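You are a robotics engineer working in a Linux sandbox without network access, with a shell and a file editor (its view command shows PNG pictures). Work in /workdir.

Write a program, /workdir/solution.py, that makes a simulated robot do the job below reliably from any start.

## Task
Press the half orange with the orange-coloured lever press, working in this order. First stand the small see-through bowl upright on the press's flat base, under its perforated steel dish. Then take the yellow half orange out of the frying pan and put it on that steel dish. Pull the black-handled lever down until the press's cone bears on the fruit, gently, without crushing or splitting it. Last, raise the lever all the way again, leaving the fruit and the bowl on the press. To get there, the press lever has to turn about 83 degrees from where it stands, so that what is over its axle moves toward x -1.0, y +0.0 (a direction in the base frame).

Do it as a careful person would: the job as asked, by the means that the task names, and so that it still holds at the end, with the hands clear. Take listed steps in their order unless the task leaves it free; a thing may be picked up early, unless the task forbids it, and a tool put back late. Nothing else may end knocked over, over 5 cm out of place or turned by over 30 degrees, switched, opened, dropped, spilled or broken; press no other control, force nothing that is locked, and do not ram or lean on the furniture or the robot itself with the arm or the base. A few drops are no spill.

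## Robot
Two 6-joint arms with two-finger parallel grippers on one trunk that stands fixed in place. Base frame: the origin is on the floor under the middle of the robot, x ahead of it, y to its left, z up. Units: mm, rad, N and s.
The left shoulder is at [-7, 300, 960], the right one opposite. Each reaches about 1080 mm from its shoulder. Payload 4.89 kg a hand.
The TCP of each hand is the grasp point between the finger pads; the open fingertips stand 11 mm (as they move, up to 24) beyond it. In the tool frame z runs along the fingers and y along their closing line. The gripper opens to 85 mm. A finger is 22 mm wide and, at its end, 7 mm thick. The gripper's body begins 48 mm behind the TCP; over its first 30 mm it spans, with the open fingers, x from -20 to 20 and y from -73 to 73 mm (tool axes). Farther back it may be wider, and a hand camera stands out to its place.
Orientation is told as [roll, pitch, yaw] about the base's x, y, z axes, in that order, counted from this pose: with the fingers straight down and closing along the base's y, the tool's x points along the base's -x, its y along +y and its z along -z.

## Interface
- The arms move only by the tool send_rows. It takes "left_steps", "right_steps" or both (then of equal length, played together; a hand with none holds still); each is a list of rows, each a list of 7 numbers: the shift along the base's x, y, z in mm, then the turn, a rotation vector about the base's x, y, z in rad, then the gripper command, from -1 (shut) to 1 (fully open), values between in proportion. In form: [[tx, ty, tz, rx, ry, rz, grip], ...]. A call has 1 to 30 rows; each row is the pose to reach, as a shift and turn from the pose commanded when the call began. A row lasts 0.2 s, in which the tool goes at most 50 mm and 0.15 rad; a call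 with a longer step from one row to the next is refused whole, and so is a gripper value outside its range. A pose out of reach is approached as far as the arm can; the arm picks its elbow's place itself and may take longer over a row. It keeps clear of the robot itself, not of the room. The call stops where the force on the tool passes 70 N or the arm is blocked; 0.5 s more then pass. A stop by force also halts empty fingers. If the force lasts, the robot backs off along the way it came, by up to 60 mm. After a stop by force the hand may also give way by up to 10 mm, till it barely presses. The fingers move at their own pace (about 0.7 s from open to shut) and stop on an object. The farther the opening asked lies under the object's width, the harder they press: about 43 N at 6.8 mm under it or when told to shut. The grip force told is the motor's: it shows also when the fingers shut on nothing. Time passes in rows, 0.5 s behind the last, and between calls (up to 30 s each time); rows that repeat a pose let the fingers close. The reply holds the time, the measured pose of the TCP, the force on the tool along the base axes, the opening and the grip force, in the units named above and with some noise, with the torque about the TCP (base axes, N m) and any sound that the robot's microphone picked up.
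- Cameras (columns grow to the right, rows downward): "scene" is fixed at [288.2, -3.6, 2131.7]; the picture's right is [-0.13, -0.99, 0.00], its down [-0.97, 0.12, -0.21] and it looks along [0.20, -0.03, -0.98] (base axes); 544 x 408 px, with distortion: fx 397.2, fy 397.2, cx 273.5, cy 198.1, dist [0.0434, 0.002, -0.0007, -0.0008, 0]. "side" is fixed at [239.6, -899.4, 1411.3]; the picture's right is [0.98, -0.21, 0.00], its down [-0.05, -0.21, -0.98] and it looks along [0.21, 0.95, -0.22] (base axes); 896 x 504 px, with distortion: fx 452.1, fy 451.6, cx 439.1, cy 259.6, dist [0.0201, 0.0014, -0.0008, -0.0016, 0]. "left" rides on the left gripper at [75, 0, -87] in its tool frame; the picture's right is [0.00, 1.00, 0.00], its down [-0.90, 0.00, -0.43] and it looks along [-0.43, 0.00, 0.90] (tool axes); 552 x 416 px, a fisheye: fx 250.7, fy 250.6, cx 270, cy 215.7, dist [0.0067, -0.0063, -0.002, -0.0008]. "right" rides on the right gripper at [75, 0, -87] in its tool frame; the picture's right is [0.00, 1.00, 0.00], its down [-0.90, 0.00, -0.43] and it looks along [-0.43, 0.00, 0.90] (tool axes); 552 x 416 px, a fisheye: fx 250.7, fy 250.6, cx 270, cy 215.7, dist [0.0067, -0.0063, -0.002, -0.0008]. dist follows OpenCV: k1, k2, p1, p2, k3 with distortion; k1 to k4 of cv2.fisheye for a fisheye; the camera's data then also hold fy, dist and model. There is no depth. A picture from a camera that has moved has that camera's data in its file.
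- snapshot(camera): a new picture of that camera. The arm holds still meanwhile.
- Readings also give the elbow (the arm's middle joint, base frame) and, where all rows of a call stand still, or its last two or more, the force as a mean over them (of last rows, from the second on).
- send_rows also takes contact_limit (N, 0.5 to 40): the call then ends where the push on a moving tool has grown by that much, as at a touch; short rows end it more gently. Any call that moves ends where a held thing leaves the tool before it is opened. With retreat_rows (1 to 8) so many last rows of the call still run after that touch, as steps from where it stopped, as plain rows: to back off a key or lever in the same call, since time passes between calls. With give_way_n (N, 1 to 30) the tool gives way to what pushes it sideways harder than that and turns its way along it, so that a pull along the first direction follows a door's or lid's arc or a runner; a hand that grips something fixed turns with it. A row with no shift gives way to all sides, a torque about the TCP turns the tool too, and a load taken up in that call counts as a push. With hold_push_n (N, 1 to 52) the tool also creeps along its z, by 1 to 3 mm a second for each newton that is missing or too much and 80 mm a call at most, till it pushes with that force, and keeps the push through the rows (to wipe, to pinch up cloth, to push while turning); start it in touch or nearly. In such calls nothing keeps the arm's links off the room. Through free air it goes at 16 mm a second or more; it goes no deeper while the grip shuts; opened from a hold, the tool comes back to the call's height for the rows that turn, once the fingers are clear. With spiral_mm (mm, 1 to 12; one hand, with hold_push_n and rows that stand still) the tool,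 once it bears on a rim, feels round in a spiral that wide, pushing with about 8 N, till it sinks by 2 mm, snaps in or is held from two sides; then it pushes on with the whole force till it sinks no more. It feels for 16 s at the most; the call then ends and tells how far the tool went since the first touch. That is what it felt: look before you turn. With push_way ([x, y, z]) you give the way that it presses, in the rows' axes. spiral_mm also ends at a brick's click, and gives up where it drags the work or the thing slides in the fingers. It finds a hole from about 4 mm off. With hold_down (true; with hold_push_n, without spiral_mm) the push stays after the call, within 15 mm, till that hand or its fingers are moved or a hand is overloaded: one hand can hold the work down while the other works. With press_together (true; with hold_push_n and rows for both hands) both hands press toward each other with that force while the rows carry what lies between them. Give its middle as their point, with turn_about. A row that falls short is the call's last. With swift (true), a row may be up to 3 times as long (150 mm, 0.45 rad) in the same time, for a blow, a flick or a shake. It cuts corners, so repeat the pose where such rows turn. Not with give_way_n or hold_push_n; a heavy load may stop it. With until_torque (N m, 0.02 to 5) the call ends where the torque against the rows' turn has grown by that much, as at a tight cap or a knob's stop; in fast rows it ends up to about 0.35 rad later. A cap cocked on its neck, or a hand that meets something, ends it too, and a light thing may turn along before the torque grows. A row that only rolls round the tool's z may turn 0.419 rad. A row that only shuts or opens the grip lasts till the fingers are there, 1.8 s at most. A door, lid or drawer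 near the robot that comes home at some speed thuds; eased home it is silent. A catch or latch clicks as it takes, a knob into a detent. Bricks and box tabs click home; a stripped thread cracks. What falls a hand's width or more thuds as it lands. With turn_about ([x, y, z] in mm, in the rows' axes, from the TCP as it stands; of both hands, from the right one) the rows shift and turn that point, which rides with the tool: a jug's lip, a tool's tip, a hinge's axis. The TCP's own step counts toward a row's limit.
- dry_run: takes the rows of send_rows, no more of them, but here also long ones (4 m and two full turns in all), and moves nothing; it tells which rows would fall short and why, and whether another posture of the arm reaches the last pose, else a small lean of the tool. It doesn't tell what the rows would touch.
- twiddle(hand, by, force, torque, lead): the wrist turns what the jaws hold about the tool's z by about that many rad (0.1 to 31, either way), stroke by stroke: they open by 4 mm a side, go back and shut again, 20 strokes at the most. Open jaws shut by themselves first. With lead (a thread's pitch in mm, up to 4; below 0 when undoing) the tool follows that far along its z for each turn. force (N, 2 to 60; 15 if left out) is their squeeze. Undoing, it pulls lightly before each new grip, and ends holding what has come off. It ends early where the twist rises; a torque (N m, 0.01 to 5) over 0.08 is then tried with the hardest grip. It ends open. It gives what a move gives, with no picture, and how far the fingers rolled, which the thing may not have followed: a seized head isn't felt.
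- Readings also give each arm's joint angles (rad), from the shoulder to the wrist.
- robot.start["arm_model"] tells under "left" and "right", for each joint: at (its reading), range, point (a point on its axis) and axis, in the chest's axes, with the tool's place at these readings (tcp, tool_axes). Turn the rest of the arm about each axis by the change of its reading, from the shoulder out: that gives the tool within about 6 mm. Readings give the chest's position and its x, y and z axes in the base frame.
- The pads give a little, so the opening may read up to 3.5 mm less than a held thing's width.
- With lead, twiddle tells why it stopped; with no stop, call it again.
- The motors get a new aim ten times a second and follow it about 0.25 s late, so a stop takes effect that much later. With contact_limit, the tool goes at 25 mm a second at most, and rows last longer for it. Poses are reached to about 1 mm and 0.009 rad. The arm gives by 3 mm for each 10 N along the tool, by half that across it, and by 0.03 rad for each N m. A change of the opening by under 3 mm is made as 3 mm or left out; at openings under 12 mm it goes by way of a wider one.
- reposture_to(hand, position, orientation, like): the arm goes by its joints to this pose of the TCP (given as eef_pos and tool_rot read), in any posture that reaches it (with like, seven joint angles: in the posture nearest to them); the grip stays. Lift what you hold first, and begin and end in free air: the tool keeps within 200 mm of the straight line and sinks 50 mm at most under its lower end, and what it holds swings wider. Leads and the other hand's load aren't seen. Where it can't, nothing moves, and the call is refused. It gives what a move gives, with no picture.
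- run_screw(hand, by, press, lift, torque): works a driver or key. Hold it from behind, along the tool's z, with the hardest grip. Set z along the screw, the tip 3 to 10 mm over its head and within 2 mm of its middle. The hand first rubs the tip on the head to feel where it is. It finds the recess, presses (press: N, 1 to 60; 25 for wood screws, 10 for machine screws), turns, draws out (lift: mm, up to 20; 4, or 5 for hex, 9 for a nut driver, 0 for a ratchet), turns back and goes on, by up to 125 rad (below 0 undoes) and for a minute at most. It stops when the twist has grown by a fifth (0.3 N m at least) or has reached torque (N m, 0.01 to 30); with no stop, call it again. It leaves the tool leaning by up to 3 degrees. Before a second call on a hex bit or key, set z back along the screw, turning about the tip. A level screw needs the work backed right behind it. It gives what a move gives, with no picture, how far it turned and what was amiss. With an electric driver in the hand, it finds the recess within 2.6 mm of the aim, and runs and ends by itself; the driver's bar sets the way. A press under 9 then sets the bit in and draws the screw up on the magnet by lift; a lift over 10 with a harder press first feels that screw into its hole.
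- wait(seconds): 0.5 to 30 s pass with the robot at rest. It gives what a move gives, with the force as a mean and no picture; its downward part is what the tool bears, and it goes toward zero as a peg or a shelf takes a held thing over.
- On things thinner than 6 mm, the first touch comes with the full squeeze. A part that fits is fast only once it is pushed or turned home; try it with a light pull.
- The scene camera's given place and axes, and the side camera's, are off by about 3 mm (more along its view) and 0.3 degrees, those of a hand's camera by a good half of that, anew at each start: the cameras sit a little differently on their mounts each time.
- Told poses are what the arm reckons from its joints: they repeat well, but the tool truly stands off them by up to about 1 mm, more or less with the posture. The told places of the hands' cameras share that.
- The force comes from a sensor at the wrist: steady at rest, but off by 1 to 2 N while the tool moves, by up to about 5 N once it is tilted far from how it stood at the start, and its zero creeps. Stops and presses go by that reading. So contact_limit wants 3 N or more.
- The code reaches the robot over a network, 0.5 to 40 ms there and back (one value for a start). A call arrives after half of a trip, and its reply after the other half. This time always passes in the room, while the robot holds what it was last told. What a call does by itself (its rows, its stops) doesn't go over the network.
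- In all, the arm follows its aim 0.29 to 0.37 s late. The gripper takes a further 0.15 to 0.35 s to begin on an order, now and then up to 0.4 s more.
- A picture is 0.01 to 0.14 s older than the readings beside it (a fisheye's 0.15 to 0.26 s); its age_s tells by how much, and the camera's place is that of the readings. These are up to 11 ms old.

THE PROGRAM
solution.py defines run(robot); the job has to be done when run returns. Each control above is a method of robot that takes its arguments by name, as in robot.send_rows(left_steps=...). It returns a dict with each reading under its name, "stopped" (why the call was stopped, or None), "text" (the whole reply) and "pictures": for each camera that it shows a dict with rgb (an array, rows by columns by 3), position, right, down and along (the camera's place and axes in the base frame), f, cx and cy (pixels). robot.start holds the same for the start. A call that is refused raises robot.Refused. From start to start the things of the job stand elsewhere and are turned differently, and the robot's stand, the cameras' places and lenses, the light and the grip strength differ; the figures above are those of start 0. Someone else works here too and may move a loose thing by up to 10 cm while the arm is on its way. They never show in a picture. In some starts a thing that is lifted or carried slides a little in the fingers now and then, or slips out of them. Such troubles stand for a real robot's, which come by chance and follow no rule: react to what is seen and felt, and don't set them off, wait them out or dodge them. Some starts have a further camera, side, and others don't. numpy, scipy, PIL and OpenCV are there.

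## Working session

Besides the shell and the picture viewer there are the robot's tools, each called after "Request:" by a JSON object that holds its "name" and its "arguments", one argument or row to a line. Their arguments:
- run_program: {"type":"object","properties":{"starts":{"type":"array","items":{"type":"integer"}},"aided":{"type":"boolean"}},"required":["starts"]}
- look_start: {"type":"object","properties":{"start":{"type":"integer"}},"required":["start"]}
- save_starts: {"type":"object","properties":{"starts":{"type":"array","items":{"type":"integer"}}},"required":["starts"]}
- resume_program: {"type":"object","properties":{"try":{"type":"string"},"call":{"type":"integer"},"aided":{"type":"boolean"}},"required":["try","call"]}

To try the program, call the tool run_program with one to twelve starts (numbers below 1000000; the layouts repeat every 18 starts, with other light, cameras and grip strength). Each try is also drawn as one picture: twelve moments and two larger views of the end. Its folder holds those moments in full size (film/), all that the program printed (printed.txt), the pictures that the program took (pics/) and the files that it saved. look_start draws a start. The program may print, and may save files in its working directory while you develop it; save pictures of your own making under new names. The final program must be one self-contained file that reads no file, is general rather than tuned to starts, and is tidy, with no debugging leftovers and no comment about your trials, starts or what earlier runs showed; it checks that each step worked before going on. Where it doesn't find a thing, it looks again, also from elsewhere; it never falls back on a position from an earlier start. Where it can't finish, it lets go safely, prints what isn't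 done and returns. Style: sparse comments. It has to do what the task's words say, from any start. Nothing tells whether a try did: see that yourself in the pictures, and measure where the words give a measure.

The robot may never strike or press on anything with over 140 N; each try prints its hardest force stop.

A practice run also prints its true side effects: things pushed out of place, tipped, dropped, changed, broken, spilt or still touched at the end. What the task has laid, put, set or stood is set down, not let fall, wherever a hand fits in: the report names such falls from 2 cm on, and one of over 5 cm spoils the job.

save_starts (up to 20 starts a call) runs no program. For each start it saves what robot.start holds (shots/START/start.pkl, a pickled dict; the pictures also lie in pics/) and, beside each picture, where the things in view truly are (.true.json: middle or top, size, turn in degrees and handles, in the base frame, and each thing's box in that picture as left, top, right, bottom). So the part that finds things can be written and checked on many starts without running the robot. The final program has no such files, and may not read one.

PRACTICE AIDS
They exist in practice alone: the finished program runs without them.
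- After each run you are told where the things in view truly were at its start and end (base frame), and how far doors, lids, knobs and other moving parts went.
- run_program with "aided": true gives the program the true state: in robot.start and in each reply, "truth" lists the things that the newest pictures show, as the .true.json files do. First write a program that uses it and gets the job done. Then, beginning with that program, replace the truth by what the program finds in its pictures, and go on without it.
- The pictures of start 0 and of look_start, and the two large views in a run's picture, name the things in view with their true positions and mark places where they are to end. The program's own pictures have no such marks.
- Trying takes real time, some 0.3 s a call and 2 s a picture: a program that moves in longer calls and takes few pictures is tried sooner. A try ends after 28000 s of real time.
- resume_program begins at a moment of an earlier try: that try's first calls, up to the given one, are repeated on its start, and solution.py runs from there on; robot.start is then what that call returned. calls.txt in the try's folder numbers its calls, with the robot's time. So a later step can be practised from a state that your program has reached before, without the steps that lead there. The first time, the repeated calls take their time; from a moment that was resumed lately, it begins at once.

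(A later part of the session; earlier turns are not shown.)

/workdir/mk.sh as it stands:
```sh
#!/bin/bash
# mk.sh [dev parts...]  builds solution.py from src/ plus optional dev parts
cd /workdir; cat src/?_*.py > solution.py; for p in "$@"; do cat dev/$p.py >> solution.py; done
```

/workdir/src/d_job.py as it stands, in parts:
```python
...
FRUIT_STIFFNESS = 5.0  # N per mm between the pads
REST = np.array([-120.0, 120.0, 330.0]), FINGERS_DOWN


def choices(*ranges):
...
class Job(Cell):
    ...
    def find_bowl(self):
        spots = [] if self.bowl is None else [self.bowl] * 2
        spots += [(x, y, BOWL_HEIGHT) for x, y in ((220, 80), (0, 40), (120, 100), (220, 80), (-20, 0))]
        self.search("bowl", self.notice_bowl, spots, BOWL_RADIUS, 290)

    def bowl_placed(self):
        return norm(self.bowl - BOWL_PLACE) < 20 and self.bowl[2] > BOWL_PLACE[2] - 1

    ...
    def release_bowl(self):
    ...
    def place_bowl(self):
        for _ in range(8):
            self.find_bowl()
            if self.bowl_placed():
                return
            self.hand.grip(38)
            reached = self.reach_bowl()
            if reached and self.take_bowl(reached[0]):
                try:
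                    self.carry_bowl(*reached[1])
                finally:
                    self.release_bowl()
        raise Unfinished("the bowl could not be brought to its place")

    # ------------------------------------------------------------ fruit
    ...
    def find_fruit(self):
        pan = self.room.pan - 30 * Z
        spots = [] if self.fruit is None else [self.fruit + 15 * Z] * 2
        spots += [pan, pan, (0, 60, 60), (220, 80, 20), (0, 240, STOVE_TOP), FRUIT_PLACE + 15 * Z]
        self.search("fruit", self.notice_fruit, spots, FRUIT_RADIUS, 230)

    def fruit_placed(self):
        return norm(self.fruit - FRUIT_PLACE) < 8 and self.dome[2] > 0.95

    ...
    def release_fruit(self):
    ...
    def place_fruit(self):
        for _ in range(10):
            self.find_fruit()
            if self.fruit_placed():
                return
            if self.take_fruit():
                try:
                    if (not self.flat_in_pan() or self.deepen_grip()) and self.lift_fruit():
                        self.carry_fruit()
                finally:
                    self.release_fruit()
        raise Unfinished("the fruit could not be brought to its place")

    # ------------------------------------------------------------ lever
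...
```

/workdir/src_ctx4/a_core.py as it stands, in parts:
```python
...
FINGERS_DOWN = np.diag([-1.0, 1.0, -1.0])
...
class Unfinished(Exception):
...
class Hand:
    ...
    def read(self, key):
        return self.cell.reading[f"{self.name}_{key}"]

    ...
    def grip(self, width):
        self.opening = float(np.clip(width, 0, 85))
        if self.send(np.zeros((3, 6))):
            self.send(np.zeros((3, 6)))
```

```bash
cd /workdir && python - <<'E'
p='src/d_job.py'
s=open(p).read()
s=s.replace('''        for _ in range(8):
            self.find_bowl()
            if self.bowl_placed():
                return
            self.hand.grip(38)
''','''        for attempt in itertools.count():
            self.find_bowl()
            if self.bowl_placed():
                return
            if attempt == ATTEMPTS:
                raise Unfinished("the bowl could not be brought to its place")
            self.hand.grip(38)
''')
s=s.replace('''                    self.release_bowl()
        raise Unfinished("the bowl could not be brought to its place")
''','''                    self.release_bowl()
''')
s=s.replace('''        for _ in range(10):
            self.find_fruit()
            if self.fruit_placed():
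                return
''','''        for attempt in itertools.count():
            self.find_fruit()
            if self.fruit_placed():
                return
            if attempt == ATTEMPTS:
                raise Unfinished("the fruit could not be brought to its place")
''')
s=s.replace('''                    self.release_fruit()
        raise Unfinished("the fruit could not be brought to its place")
''','''                    self.release_fruit()
''')
s=s.replace('''REST = np.array([-120.0, 120.0, 330.0]), FINGERS_DOWN
''','''REST = np.array([-120.0, 120.0, 330.0]), FINGERS_DOWN
ATTEMPTS = 12
''')
open(p,'w').write(s)
E
./mk.sh && python -c "import solution" && cat src/a_core.py
```

```text
"""Presses a half orange: bowl under the dish, fruit on the dish, lever down and up again.

Lengths are in mm. Work is done in the press frame: origin on the counter under the
middle of the dish, x toward the press's column, z up. A pose is (position, axes).
"""
import contextlib
import itertools

import cv2
import numpy as np
from scipy import ndimage, optimize
from scipy.spatial.transform import Rotation

X, Y, Z = np.eye(3)
FINGERS_DOWN = np.diag([-1.0, 1.0, -1.0])
HAND_CAMERA = np.array([75.0, 0.0, -87.0])
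TURN_MM = 200.0  # path length that counts as much as one radian

BASE_MIDDLE, BASE_HALF, BASE_TOP = np.array([13.5, 0.0, 8.3]), np.array([99.0, 73.5, 3.3]), 14.0
DISH_TOP, DISH_RADIUS = 172.0, 51.0
PIVOT = np.array([75.0, 0.0, 218.0])
LEVER_UP, LEVER_GRIP = np.radians(97.9), 230.0
BOWL_RADIUS, BOWL_FOOT, BOWL_HEIGHT = 61.0, 41.0, 47.0
BOWL_BODY = ((58.3, 7.0), (53.0, 30.0), (39.5, 46.0))  # radius and depth under the rim
FRUIT_RADIUS = 34.0
STOVE_TOP, PAN_FLOOR, PAN_RIM, PAN_RADIUS = 84.0, 129.0, 170.0, 111.0
POT_RADIUS, POT_LID = 59.0, 67.0


class Unfinished(Exception):
    pass


# ---------------------------------------------------------------- geometry

def norm(v):
    return np.linalg.norm(v, axis=-1)


def unit(v):
    return v / norm(v)[..., None]


def heading(angle):
    angle = np.asarray(angle, float)
    return np.stack([np.cos(angle), np.sin(angle), np.zeros_like(angle)], -1)


def ring(count):
    return heading(np.linspace(0, 2 * np.pi, count, endpoint=False))


def turn(vector):
    vector = np.asarray(vector, float)
    return Rotation.from_rotvec(vector.reshape(-1, 3)).as_matrix().reshape(vector.shape + (3,))


def turn_between(a, b):
    change = b @ np.swapaxes(a, -1, -2)
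    return Rotation.from_matrix(change.reshape(-1, 3, 3)).as_rotvec().reshape(change.shape[:-1])


def axes_from(z, x):
    z = unit(z)
    x = unit(x - z * np.sum(x * z, -1, keepdims=True))
    return np.stack([x, np.cross(z, x), z], -1)


def backed(pose, distance):
    return pose[0] - distance * pose[1][..., 2], pose[1]


def raised(pose, height):
    return pose[0] + height * Z, pose[1]


def stack(poses):
    return np.array([p for p, _ in poses]), np.array([r for _, r in poses])


def pick(poses, index):
    return poses[0][index], poses[1][index]


def leg_lengths(path):
    p, r = path
    return np.hypot(norm(np.diff(p, axis=0)), TURN_MM * norm(turn_between(r[:-1], r[1:])))


def resample(path, step, pace=1.0):
    """Poses along a path, ends included, at most step * pace apart."""
    p, r = path
    along = np.r_[0, np.cumsum(leg_lengths(path) / pace + 1e-6)]
    at = np.interp(np.linspace(0, along[-1], int(along[-1] / step) + 2), along, np.arange(len(p)))
    i = np.minimum(at.astype(int), len(p) - 2)
    part = (at - i)[:, None]
    return p[i] + part * (p[i + 1] - p[i]), turn(part * turn_between(r[i], r[i + 1])) @ r[i]


class Frame:
    def __init__(self, origin=(0.0, 0.0, 0.0), yaw=0.0):
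        self.origin, self.yaw, self.axes = np.array(origin, float), yaw, turn(yaw * Z)

    def to_base(self, points):
        return points @ self.axes.T + self.origin

    def from_base(self, points):
        return (points - self.origin) @ self.axes


def lever_line(angle):
    return np.array([-np.cos(angle), 0.0, np.sin(angle)])


# ---------------------------------------------------------------- clearance

def box(low, high):
    middle, half = np.float32([np.add(high, low), np.subtract(high, low)])[..., None] / 2

    def distance(points):
        q = np.abs(points - middle) - half
        return np.sqrt((np.maximum(q, 0) ** 2).sum(0)) + np.minimum(q.max(0), 0)
    return distance


def rod(a, b, radius):
    a, span = np.float32([a, np.subtract(b, a)])[..., None]

    def distance(points):
        q = points - a
        q = q - span * np.clip((q * span).sum(0) / ((span ** 2).sum() + 1e-6), 0, 1)
        return np.sqrt((q * q).sum(0)) - radius
    return distance


def cone(foot, r0, r1, height, hollow=False):
    """An upright truncated cone, or only its wall."""
    foot = np.float32(foot)[:, None]

    def distance(points):
        x, y, z = points - foot
        r = np.sqrt(x * x + y * y)
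        t = np.clip(((r - r0) * (r1 - r0) + z * height) / ((r1 - r0) ** 2 + height ** 2), 0, 1)
        d = (r - r0 - t * (r1 - r0)) ** 2 + (z - t * height) ** 2
        if hollow:
            return np.sqrt(d) - 2
        d = np.minimum(d, np.maximum(r - r0, 0) ** 2 + z * z)
        d = np.sqrt(np.minimum(d, np.maximum(r - r1, 0) ** 2 + (z - height) ** 2))
        return np.where((z > 0) & (z < height) & (r < r0 + z * (r1 - r0) / height), -d, d)
    return distance


class Room:
    """The press, the kitchen's fixtures around it, and the loose things as last seen."""

    def __init__(self):
        self.solids = {
            "counter": [box((-130, -105, -900), (400, 2000, 0))],
            "wall": [box((345, -2000, -900), (900, 2000, 2000))],
            "cupboards": [box((30, -2000, 680), (400, 2000, 2000))],
            "stove": [box((-66, 171, -10), (295, 900, STOVE_TOP)), box((-35, 550, 0), (265, 850, 290))],
            "base": [box((-86, -74, -10), (113, 74, BASE_TOP))],
            "column": [box((68, -17, 0), (100, 17, 231)), box((45, -12, 147), (70, 12, 170))],
            "dish": [cone((0, 0, 137), 9, DISH_RADIUS, 28), cone((0, 0, 164), 52, 52, 10),
                     rod((0, 0, 132), (0, 0, 145), 8)],
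        }
        self.pan = None
        self.set_lever(LEVER_UP)

    def set_lever(self, angle):
        line, across = lever_line(angle), lever_line(angle - np.pi / 2)
        pad = PIVOT + 76 * line + 10 * across
        self.solids["lever"] = [rod(PIVOT, PIVOT + 272 * line, 14), rod(pad - 18 * line, pad + 18 * line, 14),
                                rod(pad - 18 * Y, pad + 18 * Y, 18)]

    def set_pan(self, rim):
        self.pan, floor = rim, rim - (PAN_RIM - PAN_FLOOR) * Z
        self.solids["pan"] = [cone(floor - 45 * Z, 95, 88, 45), cone(floor, 86, PAN_RADIUS, 41, hollow=True),
                              rod(rim + (-85, 70, -5), rim + (-205, 165, 10), 12)]

    def set_pan_anywhere(self):
        self.solids["pan"] = [box((-66, 160, 0), (295, 600, PAN_RIM + 20))]

    def set_pot(self, lid):
        self.solids["pot"] = [cone(lid - POT_LID * Z, 52, POT_RADIUS + 1, POT_LID), cone(lid, POT_RADIUS, 12, 30)]

    def set_bowl(self, rim):
        self.solids["bowl"] = [cone(rim - 35 * Z, 53, BOWL_RADIUS + 1, 35, hollow=True),
                               cone(rim - BOWL_HEIGHT * Z, BOWL_FOOT, 53, 12)]

    def set_fruit(self, face):
        self.solids["fruit"] = [rod(face, face, FRUIT_RADIUS)]

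    def distance(self, points, skip=()):
        flat = np.ascontiguousarray(np.float32(points).reshape(-1, 3).T)
        nearest = np.full(flat.shape[1], 1e3, np.float32)
        for name, parts in self.solids.items():
            for part in parts if name not in skip else ():
                np.minimum(nearest, part(flat), out=nearest)
        return nearest.reshape(points.shape[:-1])

    def in_sight(self, eye, points, skip=()):
        return self.distance(np.linspace(points, eye, 40)[2:], skip).min(0) > 2

    def floor(self, point):
        """The height of the top surface under a point."""
        x, y, z = point
        if self.pan is not None and norm((point - self.pan)[:2]) < PAN_RADIUS:
            return PAN_FLOOR
        if np.hypot(x, y) < DISH_RADIUS and z > DISH_TOP:
            return DISH_TOP
        if (np.abs(point - BASE_MIDDLE) < BASE_HALF)[:2].all():
            return BASE_TOP
        return STOVE_TOP if x > -66 and y > 171 else 0


def fingertip(width):
    return 24 - 13 * (width / 85) ** 2.5


def hand_balls(width):
    """Balls (x, y, z, radius) in the tool frame that cover the gripper and its camera."""
    tip = fingertip(width)
    balls = [(0, 0, z, 39) for z in range(-125, -290, -20)]
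    for side in (-1, 1):
        root = np.array([side * (width / 2 + 14), tip - 44])
        knuckle = np.array([side * (48 + 0.16 * width), 0.12 * width - 72])
        for x in (-7, 7):
            balls += [(x, side * (width / 2 + 4), tip - back, 4) for back in (4, 14, 24, 34)]
            balls += [(x, *link, 10) for link in np.linspace(root, knuckle, 4)]
        balls += [(0, 35 * side, -75, 20), (0, 12 * side, -66, 20), (86, 8 * side, -93, 14), (74, 8 * side, -101, 14),
                  (55, 5 * side, -112, 9), (-44, 8 * side, -87, 11), (-44, 8 * side, -106, 11)]
    return np.array(balls, float)


class Arm:
    """Closed-form posture of one arm, elbow up, from the robot's own arm model."""

    def __init__(self, start, name):
        model, chest = start["arm_model"][name], np.array(start["chest position"])
        point, axis = np.array(model["point"]) + chest, np.array(model["axis"])
        self.shoulder, self.limits = point[0], np.array(model["range"])[[3, 4, 6]]
        self.fore_offset, self.offset = (point[4:6] - point[0]) @ axis[1]
        self.upper, self.fore = norm(np.cross(point[[3, 4]] - point[[1, 3]], axis[1]))
        self.wrist = abs((point[6] - point[5]) @ axis[5])
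        self.tool = (np.array(model["tcp"]) + chest - point[5]) @ np.array(model["tool_axes"][2])

    def posture(self, p, r):
        """Balls that cover forearm and wrist, and margins (mm) to the limits of reach."""
        def dot(a, b):
            return np.sum(a * b, -1)
        z, side = r[..., 2], np.sign(self.offset)
        centre = p - self.tool * z
        reach = centre - self.shoulder
        radius = norm(reach[..., :2])
        swing = np.arctan2(reach[..., 1], reach[..., 0]) - np.arcsin(np.clip(self.offset / radius, -1, 1))
        ahead, across = heading(swing), heading(swing + np.pi / 2)
        link = unit(np.cross(z, across))
        bend = centre - self.wrist * link
        out, up = dot(bend - self.shoulder, ahead), (bend - self.shoulder)[..., 2]
        span = np.hypot(out, up)
        a, b = self.upper, self.fore
        lean = np.arctan2(out, up) - np.arccos(np.clip((span ** 2 + a * a - b * b) / (2 * span * a), -1, 1))
        fold = np.arccos(np.clip((span ** 2 - a * a - b * b) / (2 * a * b), -1, 1))
        pitch = lean + fold - np.arctan2(-link[..., 2], dot(link, ahead))
        middle = self.limits[1].mean()
        pitch = (pitch - middle + np.pi) % (2 * np.pi) + middle - np.pi
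        roll = np.arctan2(dot(link, r[..., 1]), -dot(link, r[..., 0]))
        angles = [self.limits[0, 1] - fold, self.limits[1, 1] - pitch, pitch - self.limits[1, 0],
                  self.limits[2, 1] - np.abs(roll), np.arccos(np.abs(dot(z, across)) * 0.9999) - 0.25]
        margins = np.stack([TURN_MM * angle for angle in angles] + [a + b - span - 5, radius - 170], -1)
        elbow = (self.shoulder + a * (ahead * np.sin(lean)[..., None] + Z * np.cos(lean)[..., None])
                 + self.fore_offset * across)
        inner = bend + (self.fore_offset - self.offset) * across
        links = [(elbow, inner), (inner - 22 * side * across, bend), (bend - 22 * link, centre)]
        balls = [u + t * (v - u) for (u, v), count in zip(links, (8, 4, 4)) for t in np.linspace(0, 1, count)]
        return np.stack(balls, -2), np.repeat([50.0, 44.0, 43.0], (8, 4, 4)), margins


# ---------------------------------------------------------------- motion

class Hand:
    def __init__(self, cell, name):
        self.cell, self.name, self.side = cell, name, 1 if name == "left" else -1
        self.arm = Arm(cell.reading, name)
        self.opening = min(self.read("width"), 85.0)
        self.load, self.load_width = np.zeros((0, 4)), None

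    @contextlib.contextmanager
    def carrying(self, name, balls, width=None):
        """Counts a thing as part of the hand and not of the room."""
        solid = self.cell.room.solids.pop(name)
        self.load, self.load_width = balls, width
        try:
            yield
        finally:
            self.load, self.load_width = balls[:0], None
            self.cell.room.solids[name] = solid

    def read(self, key):
        return self.cell.reading[f"{self.name}_{key}"]

    @property
    def pose(self):
        frame = self.cell.frame
        axes = Rotation.from_euler("xyz", self.read("tool_rot")).as_matrix() @ FINGERS_DOWN
        return frame.from_base(np.array(self.read("eef_pos"))), frame.axes.T @ axes

    @property
    def force(self):
        mean = self.cell.reading.get(f"{self.name}_mean force", self.read("contact_force"))
        return np.array(mean) @ self.cell.frame.axes

    def gaps(self, pose, width=None, skip=()):
        frame, (p, r) = self.cell.frame, pose
        balls = np.vstack([hand_balls(width or self.load_width or self.read("width")), self.load])
        links, radii, margins = self.arm.posture(frame.to_base(p), frame.axes @ r)
        points = np.concatenate([balls[:, :3] @ np.swapaxes(r, -1, -2) + p[..., None, :], frame.from_base(links)], -2)
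        return self.cell.room.distance(points, skip) - np.r_[balls[:, 3], radii], margins

    def clearance(self, pose, width=None, skip=()):
        return np.concatenate(self.gaps(pose, width, skip), -1).min(-1)

    def relax(self, path, wish):
        """Bends a path away from obstacles and joint limits, keeping its ends."""
        p, r = path
        probes = np.vstack([np.zeros(6), 0.5 * np.eye(6)])[:, None]
        legs = np.hstack([np.diff(p, axis=0), TURN_MM * turn_between(r[:-1], r[1:])])

        def bent(change):
            return p[1:-1] + change[..., :3], turn(change[..., 3:] / TURN_MM) @ r[1:-1]

        def cost(flat):
            change = flat.reshape(-1, 6)
            pose = bent(change + probes)
            depth = -np.concatenate(self.gaps(pose), -1) / 8
            costs = (np.exp(np.minimum(depth, 1)) * np.maximum(depth, 1)).sum(-1) + (wish(pose) if wish else 0)
            steps = legs + np.diff(np.pad(change, ((1, 1), (0, 0))), axis=0)
            slope = (costs[1:] - costs[0]).T / 0.5 - 0.006 * np.diff(steps, axis=0)
            return costs[0].sum() + 0.003 * np.sum(steps ** 2), slope.ravel()

        best = optimize.minimize(cost, np.zeros(6 * (len(p) - 2)), jac=True, method="L-BFGS-B",
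                                 options={"maxfun": 90, "ftol": 1e-4})
        inner = bent(best.x.reshape(-1, 6))
        return np.vstack([p[:1], inner[0], p[-1:]]), np.vstack([r[:1], inner[1], r[-1:]])

    def plan(self, start, goal, via=(), wish=None):
        over = [raised(pose, max(300 - pose[0][2], 0)) for pose in (backed(start, 30), backed(goal, 30))]
        hub = np.array([-140.0, 150.0 * self.side, 340.0]), FINGERS_DOWN
        best, most = None, -7.0
        for detour in (via, over, [over[0], hub, over[1]]):
            path = resample(stack([start, *detour, goal]), 18)
            if len(path[0]) > 2 and (wish or self.clearance(path).min() < 45):
                path = self.relax(path, wish)
            path = resample(path, 5)
            gap = self.clearance(path)
            slope = 0.6 * np.arange(len(gap)) - 2
            spare = np.min(gap - np.minimum(np.minimum(gap[0] + slope, gap[-1] + slope[::-1]), 9))
            if spare > most and gap[-1] > 0:
                best, most = path, spare
            if most >= 0:
                break
        return best

    def send(self, rows, **options):
        """Sends rows (shift and turn in the press frame); tells why they stopped, if they did."""
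        rows = (np.reshape(rows, (-1, 2, 3)) @ self.cell.frame.axes.T).reshape(-1, 6)
        steps = [[*map(float, row), float(self.opening / 42.5 - 1)] for row in rows]
        self.cell.reading = self.cell.robot.send_rows(**{f"{self.name}_steps": steps}, **options)
        return self.cell.reading["stopped"]

    def play(self, path, step, touch=None, pace=1.0):
        """Runs along a path that starts at the hand; True if it came to the end."""
        p, r = resample(path, step, pace)
        p, r = np.vstack([p, p[-1:]]), np.vstack([r, r[-1:]])
        options = {"contact_limit": touch} if touch else {}
        for first in range(0, len(p) - 2, 29):
            last = first + 30 + (first + 31 == len(p))
            rows = np.hstack([p[first + 1:last] - p[first], turn_between(r[first], r[first + 1:last])])
            if self.send(rows, **options):
                return False
        return True

    def slide(self, goal, step=5.0, touch=None):
        return self.play(stack([self.pose, goal]), step, touch)

    def follow(self, path):
        """Runs along a planned path, feeling its way where it is narrow."""
        near = ndimage.minimum_filter1d(self.gaps(path)[0].min(-1), 7)[1:] < 25
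        near = ndimage.binary_closing(np.pad(near, 8, "edge"), np.ones(9))[8:-8]
        cuts = [0, *(np.flatnonzero(np.diff(near)) + 1), len(near)]
        for first, last in zip(cuts, cuts[1:]):
            part = tuple(np.concatenate([[now], rest[first + 1:last + 1]]) for now, rest in zip(self.pose, path))
            if not self.play(part, *((10, 10) if near[first] else (14 if len(self.load) else 28,))):
                self.slide(pick(path, max(np.argmin(norm(path[0] - self.pose[0])) - 2, 0)))
                return False
        return norm(self.pose[0] - path[0][-1]) < 5

    def move(self, goal, via=(), wish=None):
        path = self.plan(self.pose, goal, via, wish)
        return path is not None and self.follow(path)

    def grip(self, width):
        self.opening = float(np.clip(width, 0, 85))
        if self.send(np.zeros((3, 6))):
            self.send(np.zeros((3, 6)))
```

```bash
cd /workdir && cat src/b_view.py src/c_see.py
```

```text
# ---------------------------------------------------------------- pictures

class View:
    """A picture and its camera, placed in a given frame."""

    def __init__(self, picture, frame):
        self.picture = picture
        self.rgb = np.float32(picture["rgb"]) / 255
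        self.eye = frame.from_base(np.array(picture["position"], float))
        u, _, v = np.linalg.svd(np.array([picture[key] for key in ("right", "down", "along")], float))
        self.axes = u @ v @ frame.axes
        self.focus = np.array([picture["f"], picture.get("fy", picture["f"])])
        self.centre = np.array([picture["cx"], picture["cy"]])
        self.dist = np.r_[np.ravel(picture.get("dist", [])), np.zeros(5)]
        self.fisheye = picture.get("model") == "fisheye"

    def project(self, points):
        x, y, z = np.moveaxis((points - self.eye) @ self.axes.T, -1, 0)
        k = self.dist
        if self.fisheye:
            r = np.hypot(x, y) + 1e-9
            angle = np.minimum(np.arctan2(r, z), 1.6)
            gain = angle * np.polyval([k[3], k[2], k[1], k[0], 1], angle ** 2) / r
            u, v = x * gain, y * gain
        else:
            x, y = x / np.maximum(z, 1), y / np.maximum(z, 1)
            r2 = np.minimum(x * x + y * y, 2)
            gain = np.polyval([k[4], k[1], k[0], 1], r2)
            u = x * gain + 2 * k[2] * x * y + k[3] * (r2 + 2 * x * x)
            v = y * gain + 2 * k[3] * x * y + k[2] * (r2 + 2 * y * y)
        return np.stack([u, v], -1) * self.focus + self.centre

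    def ray(self, pixel):
        aim = pixel = np.asarray(pixel, float)
        for _ in range(5):
            flat = (aim - self.centre) / self.focus
            r = norm(flat)[..., None] + 1e-9
            way = unit(np.concatenate([flat, r / np.tan(r) if self.fisheye else r / r], -1)) @ self.axes
            aim = aim + pixel - self.project(self.eye + 1e3 * way)
        return way

    def sample(self, image, points):
        """The image's values at a two-dimensional array of points."""
        return cv2.remap(image, np.float32(self.project(points)), None, cv2.INTER_LINEAR)

    def tinted(self, hues, saturation, value):
        hsv = cv2.cvtColor(cv2.blur(self.rgb, (3, 3)), cv2.COLOR_RGB2HSV)
        return np.float32(cv2.inRange(hsv, (hues[0], saturation, value), (hues[1], 1.0, 1.0)) > 0)


def grid(low, high, step, z):
    x, y = np.meshgrid(np.arange(low[0], high[0], step), np.arange(low[1], high[1], step), indexing="ij")
    return np.stack([x, y, np.full_like(x, z, dtype=float)], -1)


def fit_outline(views, images, outline, guess, reaches):
    """Moves a model until its outline lies where the images fall off from inside to outside.

    outline(parameters, eye) gives points and their outward normals across the line of sight.
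    Returns the parameters and the share of the outline that lies on an edge.
    """
    for reach in reaches:
        edges = []
        for view, image in zip(views, images):
            points, normals = outline(guess, view.eye)
            pixel = norm(points - view.eye) / view.focus[0]
            steps = np.arange(-4, 4.1, 0.125) * np.maximum(reach / 2, pixel)[:, None]
            profile = view.sample(image, points[:, None] + steps[..., None] * normals[:, None])
            fall = (profile[:, :-8] - profile[:, 8:]).clip(0) * np.hanning(57) ** 0.5
            peak = (fall - 0.6 * fall.max(1, keepdims=True)).clip(0) + 1e-9
            offset = np.average(steps[:, 4:-4], 1, peak)
            sharp = fall.max(1) > 0.25 * np.percentile(fall.max(1), 80) + 0.005
            edges.append((points + offset[:, None] * normals, normals * (sharp / np.maximum(pixel, 1))[:, None]))

        def misses(x):
            return np.concatenate([np.sum((outline(x, view.eye)[0] - found) * scaled, -1)
                                   for view, (found, scaled) in zip(views, edges)])

        guess = optimize.least_squares(misses, guess, loss="cauchy", f_scale=reach / 3, max_nfev=12).x
    sharp = np.concatenate([norm(scaled) > 0 for _, scaled in edges])
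    return guess, np.mean(sharp & (np.abs(misses(guess)) < 1.2))


def orange(view):
    red, green, blue = np.moveaxis(view.rgb, -1, 0)
    return np.minimum(red - blue, 2 * (red - green)).clip(0)


def press_outline(place, eye):
    frame = Frame(place[:3], place[3] / TURN_MM)
    eye = frame.from_base(eye)
    points, normals = [], []
    for out in (X, Y, -X, -Y):
        along = np.cross(Z, out)
        facing = (eye - BASE_MIDDLE - out * BASE_HALF) @ out > 0
        edge = BASE_MIDDLE + (out + (-Z if facing else Z) + np.linspace(-0.85, 0.85, 20)[:, None] * along) * BASE_HALF
        points.append(edge)
        normals.append(unit(np.cross(edge - eye, along)))
    return frame.to_base(np.vstack(points)), np.vstack(normals) @ frame.axes.T


def spot_press(pictures):
    """Votes for the orange base plate over places, heights and headings."""
    views = [View(picture, Frame()) for picture in pictures]
    masks = [view.tinted((12, 33), 0.42, 0.4) for view in views]
    cells = grid((-144, -144), (145, 145), 6, 0)
    best, most = None, 0.7
    for z in range(700, 1010, 10):
        plane = grid((150, -700), (1100, 500), 6, z + BASE_MIDDLE[2])
        votes = sum(view.sample(mask, plane) for view, mask in zip(views, masks))
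        for yaw in np.radians(range(-40, 41, 10)):
            beyond = (np.abs(cells @ turn(yaw * Z)) - BASE_HALF)[..., :2].max(-1)
            inside, around = beyond < 0, (beyond > 3) & (beyond < 27)
            score = cv2.filter2D(votes, -1, np.float32(inside / inside.sum() - around / around.sum()))
            if score.max() > most:
                most = score.max()
                best = Frame(plane.reshape(-1, 3)[score.argmax()] - turn(yaw * Z) @ BASE_MIDDLE, yaw)
    return best


def fit_press(pictures, frame):
    views = [View(picture, Frame()) for picture in pictures]
    place, share = fit_outline(views, [orange(view) for view in views], press_outline,
                               np.r_[frame.origin, frame.yaw * TURN_MM], (10, 6, 3, 2))
    return Frame(place[:3], place[3] / TURN_MM), share


def thin_lines(view, low, high, z):
    """Evidence of thin dark and thin bright lines on a level plane, for each way across them."""
    flat = view.sample(np.log(view.rgb.mean(-1) + 0.15), grid(low, high, 1, z))
    cells = grid((-12, -12), (13, 13), 1, 0)
    lines = []
    for way in ring(48)[:24]:
        kernel = np.exp(-(cells @ way / 0.8) ** 2 - (cells @ np.cross(Z, way) / 6) ** 2)
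        line = cv2.filter2D(flat, -1, np.float32(kernel / kernel.sum()))
        sides = [cv2.warpAffine(line, np.c_[np.eye(2), shift * way[1::-1]], line.shape[::-1]) for shift in (-3, 3)]
        lines.append([np.minimum(*sides) - line, line - np.maximum(*sides)])
    lines = np.clip(lines, 0, None)
    lines /= lines.max(0) + 0.015
    lines -= lines.mean(0)

    def evidence(way, bright, points):
        where = np.float32(points[..., 1::-1] - low[::-1])
        return cv2.remap(lines[way % 24, bright], where, None, cv2.INTER_LINEAR)
    return evidence


def peak(places, scores, width):
    """The best place, refined by the scores around it, and its score."""
    places, scores = places.reshape(-1, 3), scores.ravel()
    near = norm(places - places[scores.argmax()]) < width
    return np.average(places[near], 0, np.exp(12 * scores[near] / max(scores.max(), 1e-3))), scores.max()


def see_bowl(view, room):
    """The rim's middle. The bowl shows as a dark line round its near wall and a bright one on its far lip."""
    found = []
    for low, high, floor in (((-90, -65), (300, 135), 0), ((-85, -72), (85, 73), BASE_TOP)):
        rims = grid(low, high, 2, floor + BOWL_HEIGHT)
        evidence = thin_lines(view, np.subtract(low, 90), np.add(high, 90), floor + BOWL_HEIGHT)
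        toward = (view.eye - rims) * (1, 1, 0)
        radius, depth = np.transpose(BOWL_BODY)
        sunk = depth / (view.eye[2] - floor - BOWL_HEIGHT + depth)
        scores = 0
        for k, way in enumerate(ring(48)):
            widest = np.argmax((toward @ way)[..., None] * sunk + radius * (1 - sunk), -1)[..., None]
            wall = rims + toward * sunk[widest] + (radius * (1 - sunk))[widest] * way
            near = 1.5 * (toward @ way) / (norm(toward) + 1)
            scores += np.clip(0.4 + near, 0.4, 1) * evidence(k, 0, wall) / 48
            scores += np.clip(0.25 - near, 0.5, 1) * evidence(k, 1, rims + 60.2 * way) / 48
        likely = (scores > 0.09) & ((np.abs(rims - BASE_MIDDLE) < BASE_HALF)[..., :2].all(-1) == (floor > 0))
        body = rims[likely][:, None] + np.vstack([56 * ring(16), -20 * Z])
        skip = ("counter", "base", "bowl", "fruit")
        likely[likely] = ((room.distance(body, skip).min(-1) > -5)
                          & (room.in_sight(view.eye, body[:, :16:2], skip).mean(-1) > 0.45))
        found.append(peak(rims, scores * likely, 7))
    rim, score = max(found, key=lambda item: item[1])
    return rim if score > 0.135 else None


def see_pan(view):
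    """The middle of the frying pan's bright rim."""
    low, high = np.array([-30, 190]), np.array([260, 480])
    rims = grid(low, high, 2, PAN_RIM)
    evidence = thin_lines(view, low - 120, high + 120, PAN_RIM)
    rim, score = peak(rims, np.mean([evidence(k, 1, rims + PAN_RADIUS * way) for k, way in enumerate(ring(48))], 0), 7)
    return rim if score > 0.17 else None


def see_pot(views):
    plane = grid((-200, -200), (450, 300), 3, POT_LID - 12)
    votes = sum(view.sample(view.tinted((34, 47), 0.3, 0.3), plane) for view in views)
    radius = norm(grid((-78, -78), (79, 79), 3, 0))
    inside, around = radius < POT_RADIUS - 3, (radius > POT_RADIUS + 5) & (radius < 78)
    lid, score = peak(plane, cv2.filter2D(votes, -1, np.float32(inside / inside.sum() - around / around.sum())), 20)
    return lid + 12 * Z if score > 0.8 else None


def see_lever(view):
    """The angle of the lever's handle, from the orange arm that carries it."""
    angles = np.radians(np.arange(0, 110, 0.5))
    line, across = (np.array([lever_line(angle + extra) for angle in angles])[:, None] for extra in (0, np.pi / 2))
    arm = PIVOT + np.linspace(115, 175, 16)[:, None] * line
    left, middle, right = (view.sample(orange(view), arm + side * across).mean(-1) for side in (-22, 0, 22))
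    scores = (middle - np.maximum(left, right)).clip(0)
    return np.average(angles, 0, (scores - 0.6 * scores.max()).clip(0)) + 0.04 if scores.max() > 0.15 else None


def yellow(view):
    red, green, blue = np.moveaxis(view.rgb, -1, 0)
    return (green - blue - np.abs(red - green)).clip(0)


def dome_outline(eye, face, axis, swell=0.0):
    sine = min(FRUIT_RADIUS / norm(face - eye), 0.9)
    normals = (np.sqrt(1 - sine ** 2) * ring(60) - sine * Z) @ axes_from(face - eye, X + 0.1 * Y).T
    ways = unit(normals - 0.999 * axis * np.minimum(normals @ axis, 0)[:, None])
    return face + (FRUIT_RADIUS - 0.4 + swell) * ways, normals


def fruit_guesses(view, room):
    """Rough middles of the yellow patches that have the fruit's size at some resting height."""
    tinted, green = view.tinted((46, 72), 0.45, 0.1) > 0, view.rgb[..., 1]
    for dimmest in (0.5, 0.25):
        mask = tinted & (green > dimmest * np.percentile(np.r_[0, green[tinted]], 90))
        mask = cv2.morphologyEx(np.uint8(mask), cv2.MORPH_OPEN, np.ones((3, 3)))
        contours, _ = cv2.findContours(mask, cv2.RETR_EXTERNAL, cv2.CHAIN_APPROX_NONE)
        for contour in sorted(contours, key=cv2.contourArea, reverse=True)[:3]:
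            rays = view.ray(contour[:, 0])
            way = unit(rays.mean(0))
            for floor in (PAN_FLOOR, DISH_TOP, STOVE_TOP, BASE_TOP, 0):
                distance = (floor + 12 - view.eye[2]) / way[2]
                middle = view.eye + distance * way
                if 25 < distance * np.percentile(norm(rays - way), 75) < 44 and room.floor(middle) == floor:
                    yield middle, floor


def lying(place, floor):
    """A half fruit on its cut face at x, y; a third value allows for blur at its edge."""
    return np.r_[place[:2], floor], Z, 1.2 * np.sin(place[2])


def leaning(place, floor):
    """A half fruit at x, y with its low edge on the floor, tilted by two more values."""
    tilt = np.r_[place[2:], 0] / FRUIT_RADIUS
    return np.r_[place[:2], floor + FRUIT_RADIUS * np.sin(min(norm(tilt), np.pi / 2))], turn(tilt)[:, 2]


def see_fruit(view, room):
    """The middle of the cut face and the axis of the dome."""
    image, best, most = yellow(view), None, 0.55
    models = [(lying, [0], 0.0)] + [(leaning, 24 * way[:2], 0.12) for way in ring(6)]
    for (model, extra, doubt), (middle, floor) in itertools.product(models, fruit_guesses(view, room)):
        face, axis = model(np.r_[0, 0, extra], floor)[:2]
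        start = middle + (view.eye - middle) * (face[2] - floor) / (view.eye[2] - middle[2]) - 10 * axis
        place, share = fit_outline([view], [image], lambda x, eye: dome_outline(eye, *model(x, floor)),
                                   np.r_[start[:2], extra], (10, 5, 2))
        face, axis = model(place, floor)[:2]
        if share - doubt > most and (model is lying or axis[2] < 0.975):
            best, most = (face, axis), share - doubt
        if most > 0.87:
            break
    return best


def see_held_fruit(view, face):
    face, share = fit_outline([view], [yellow(view)], lambda x, eye: dome_outline(eye, x, Z), face, (12, 6, 2))
    return face if share > 0.45 else None
```

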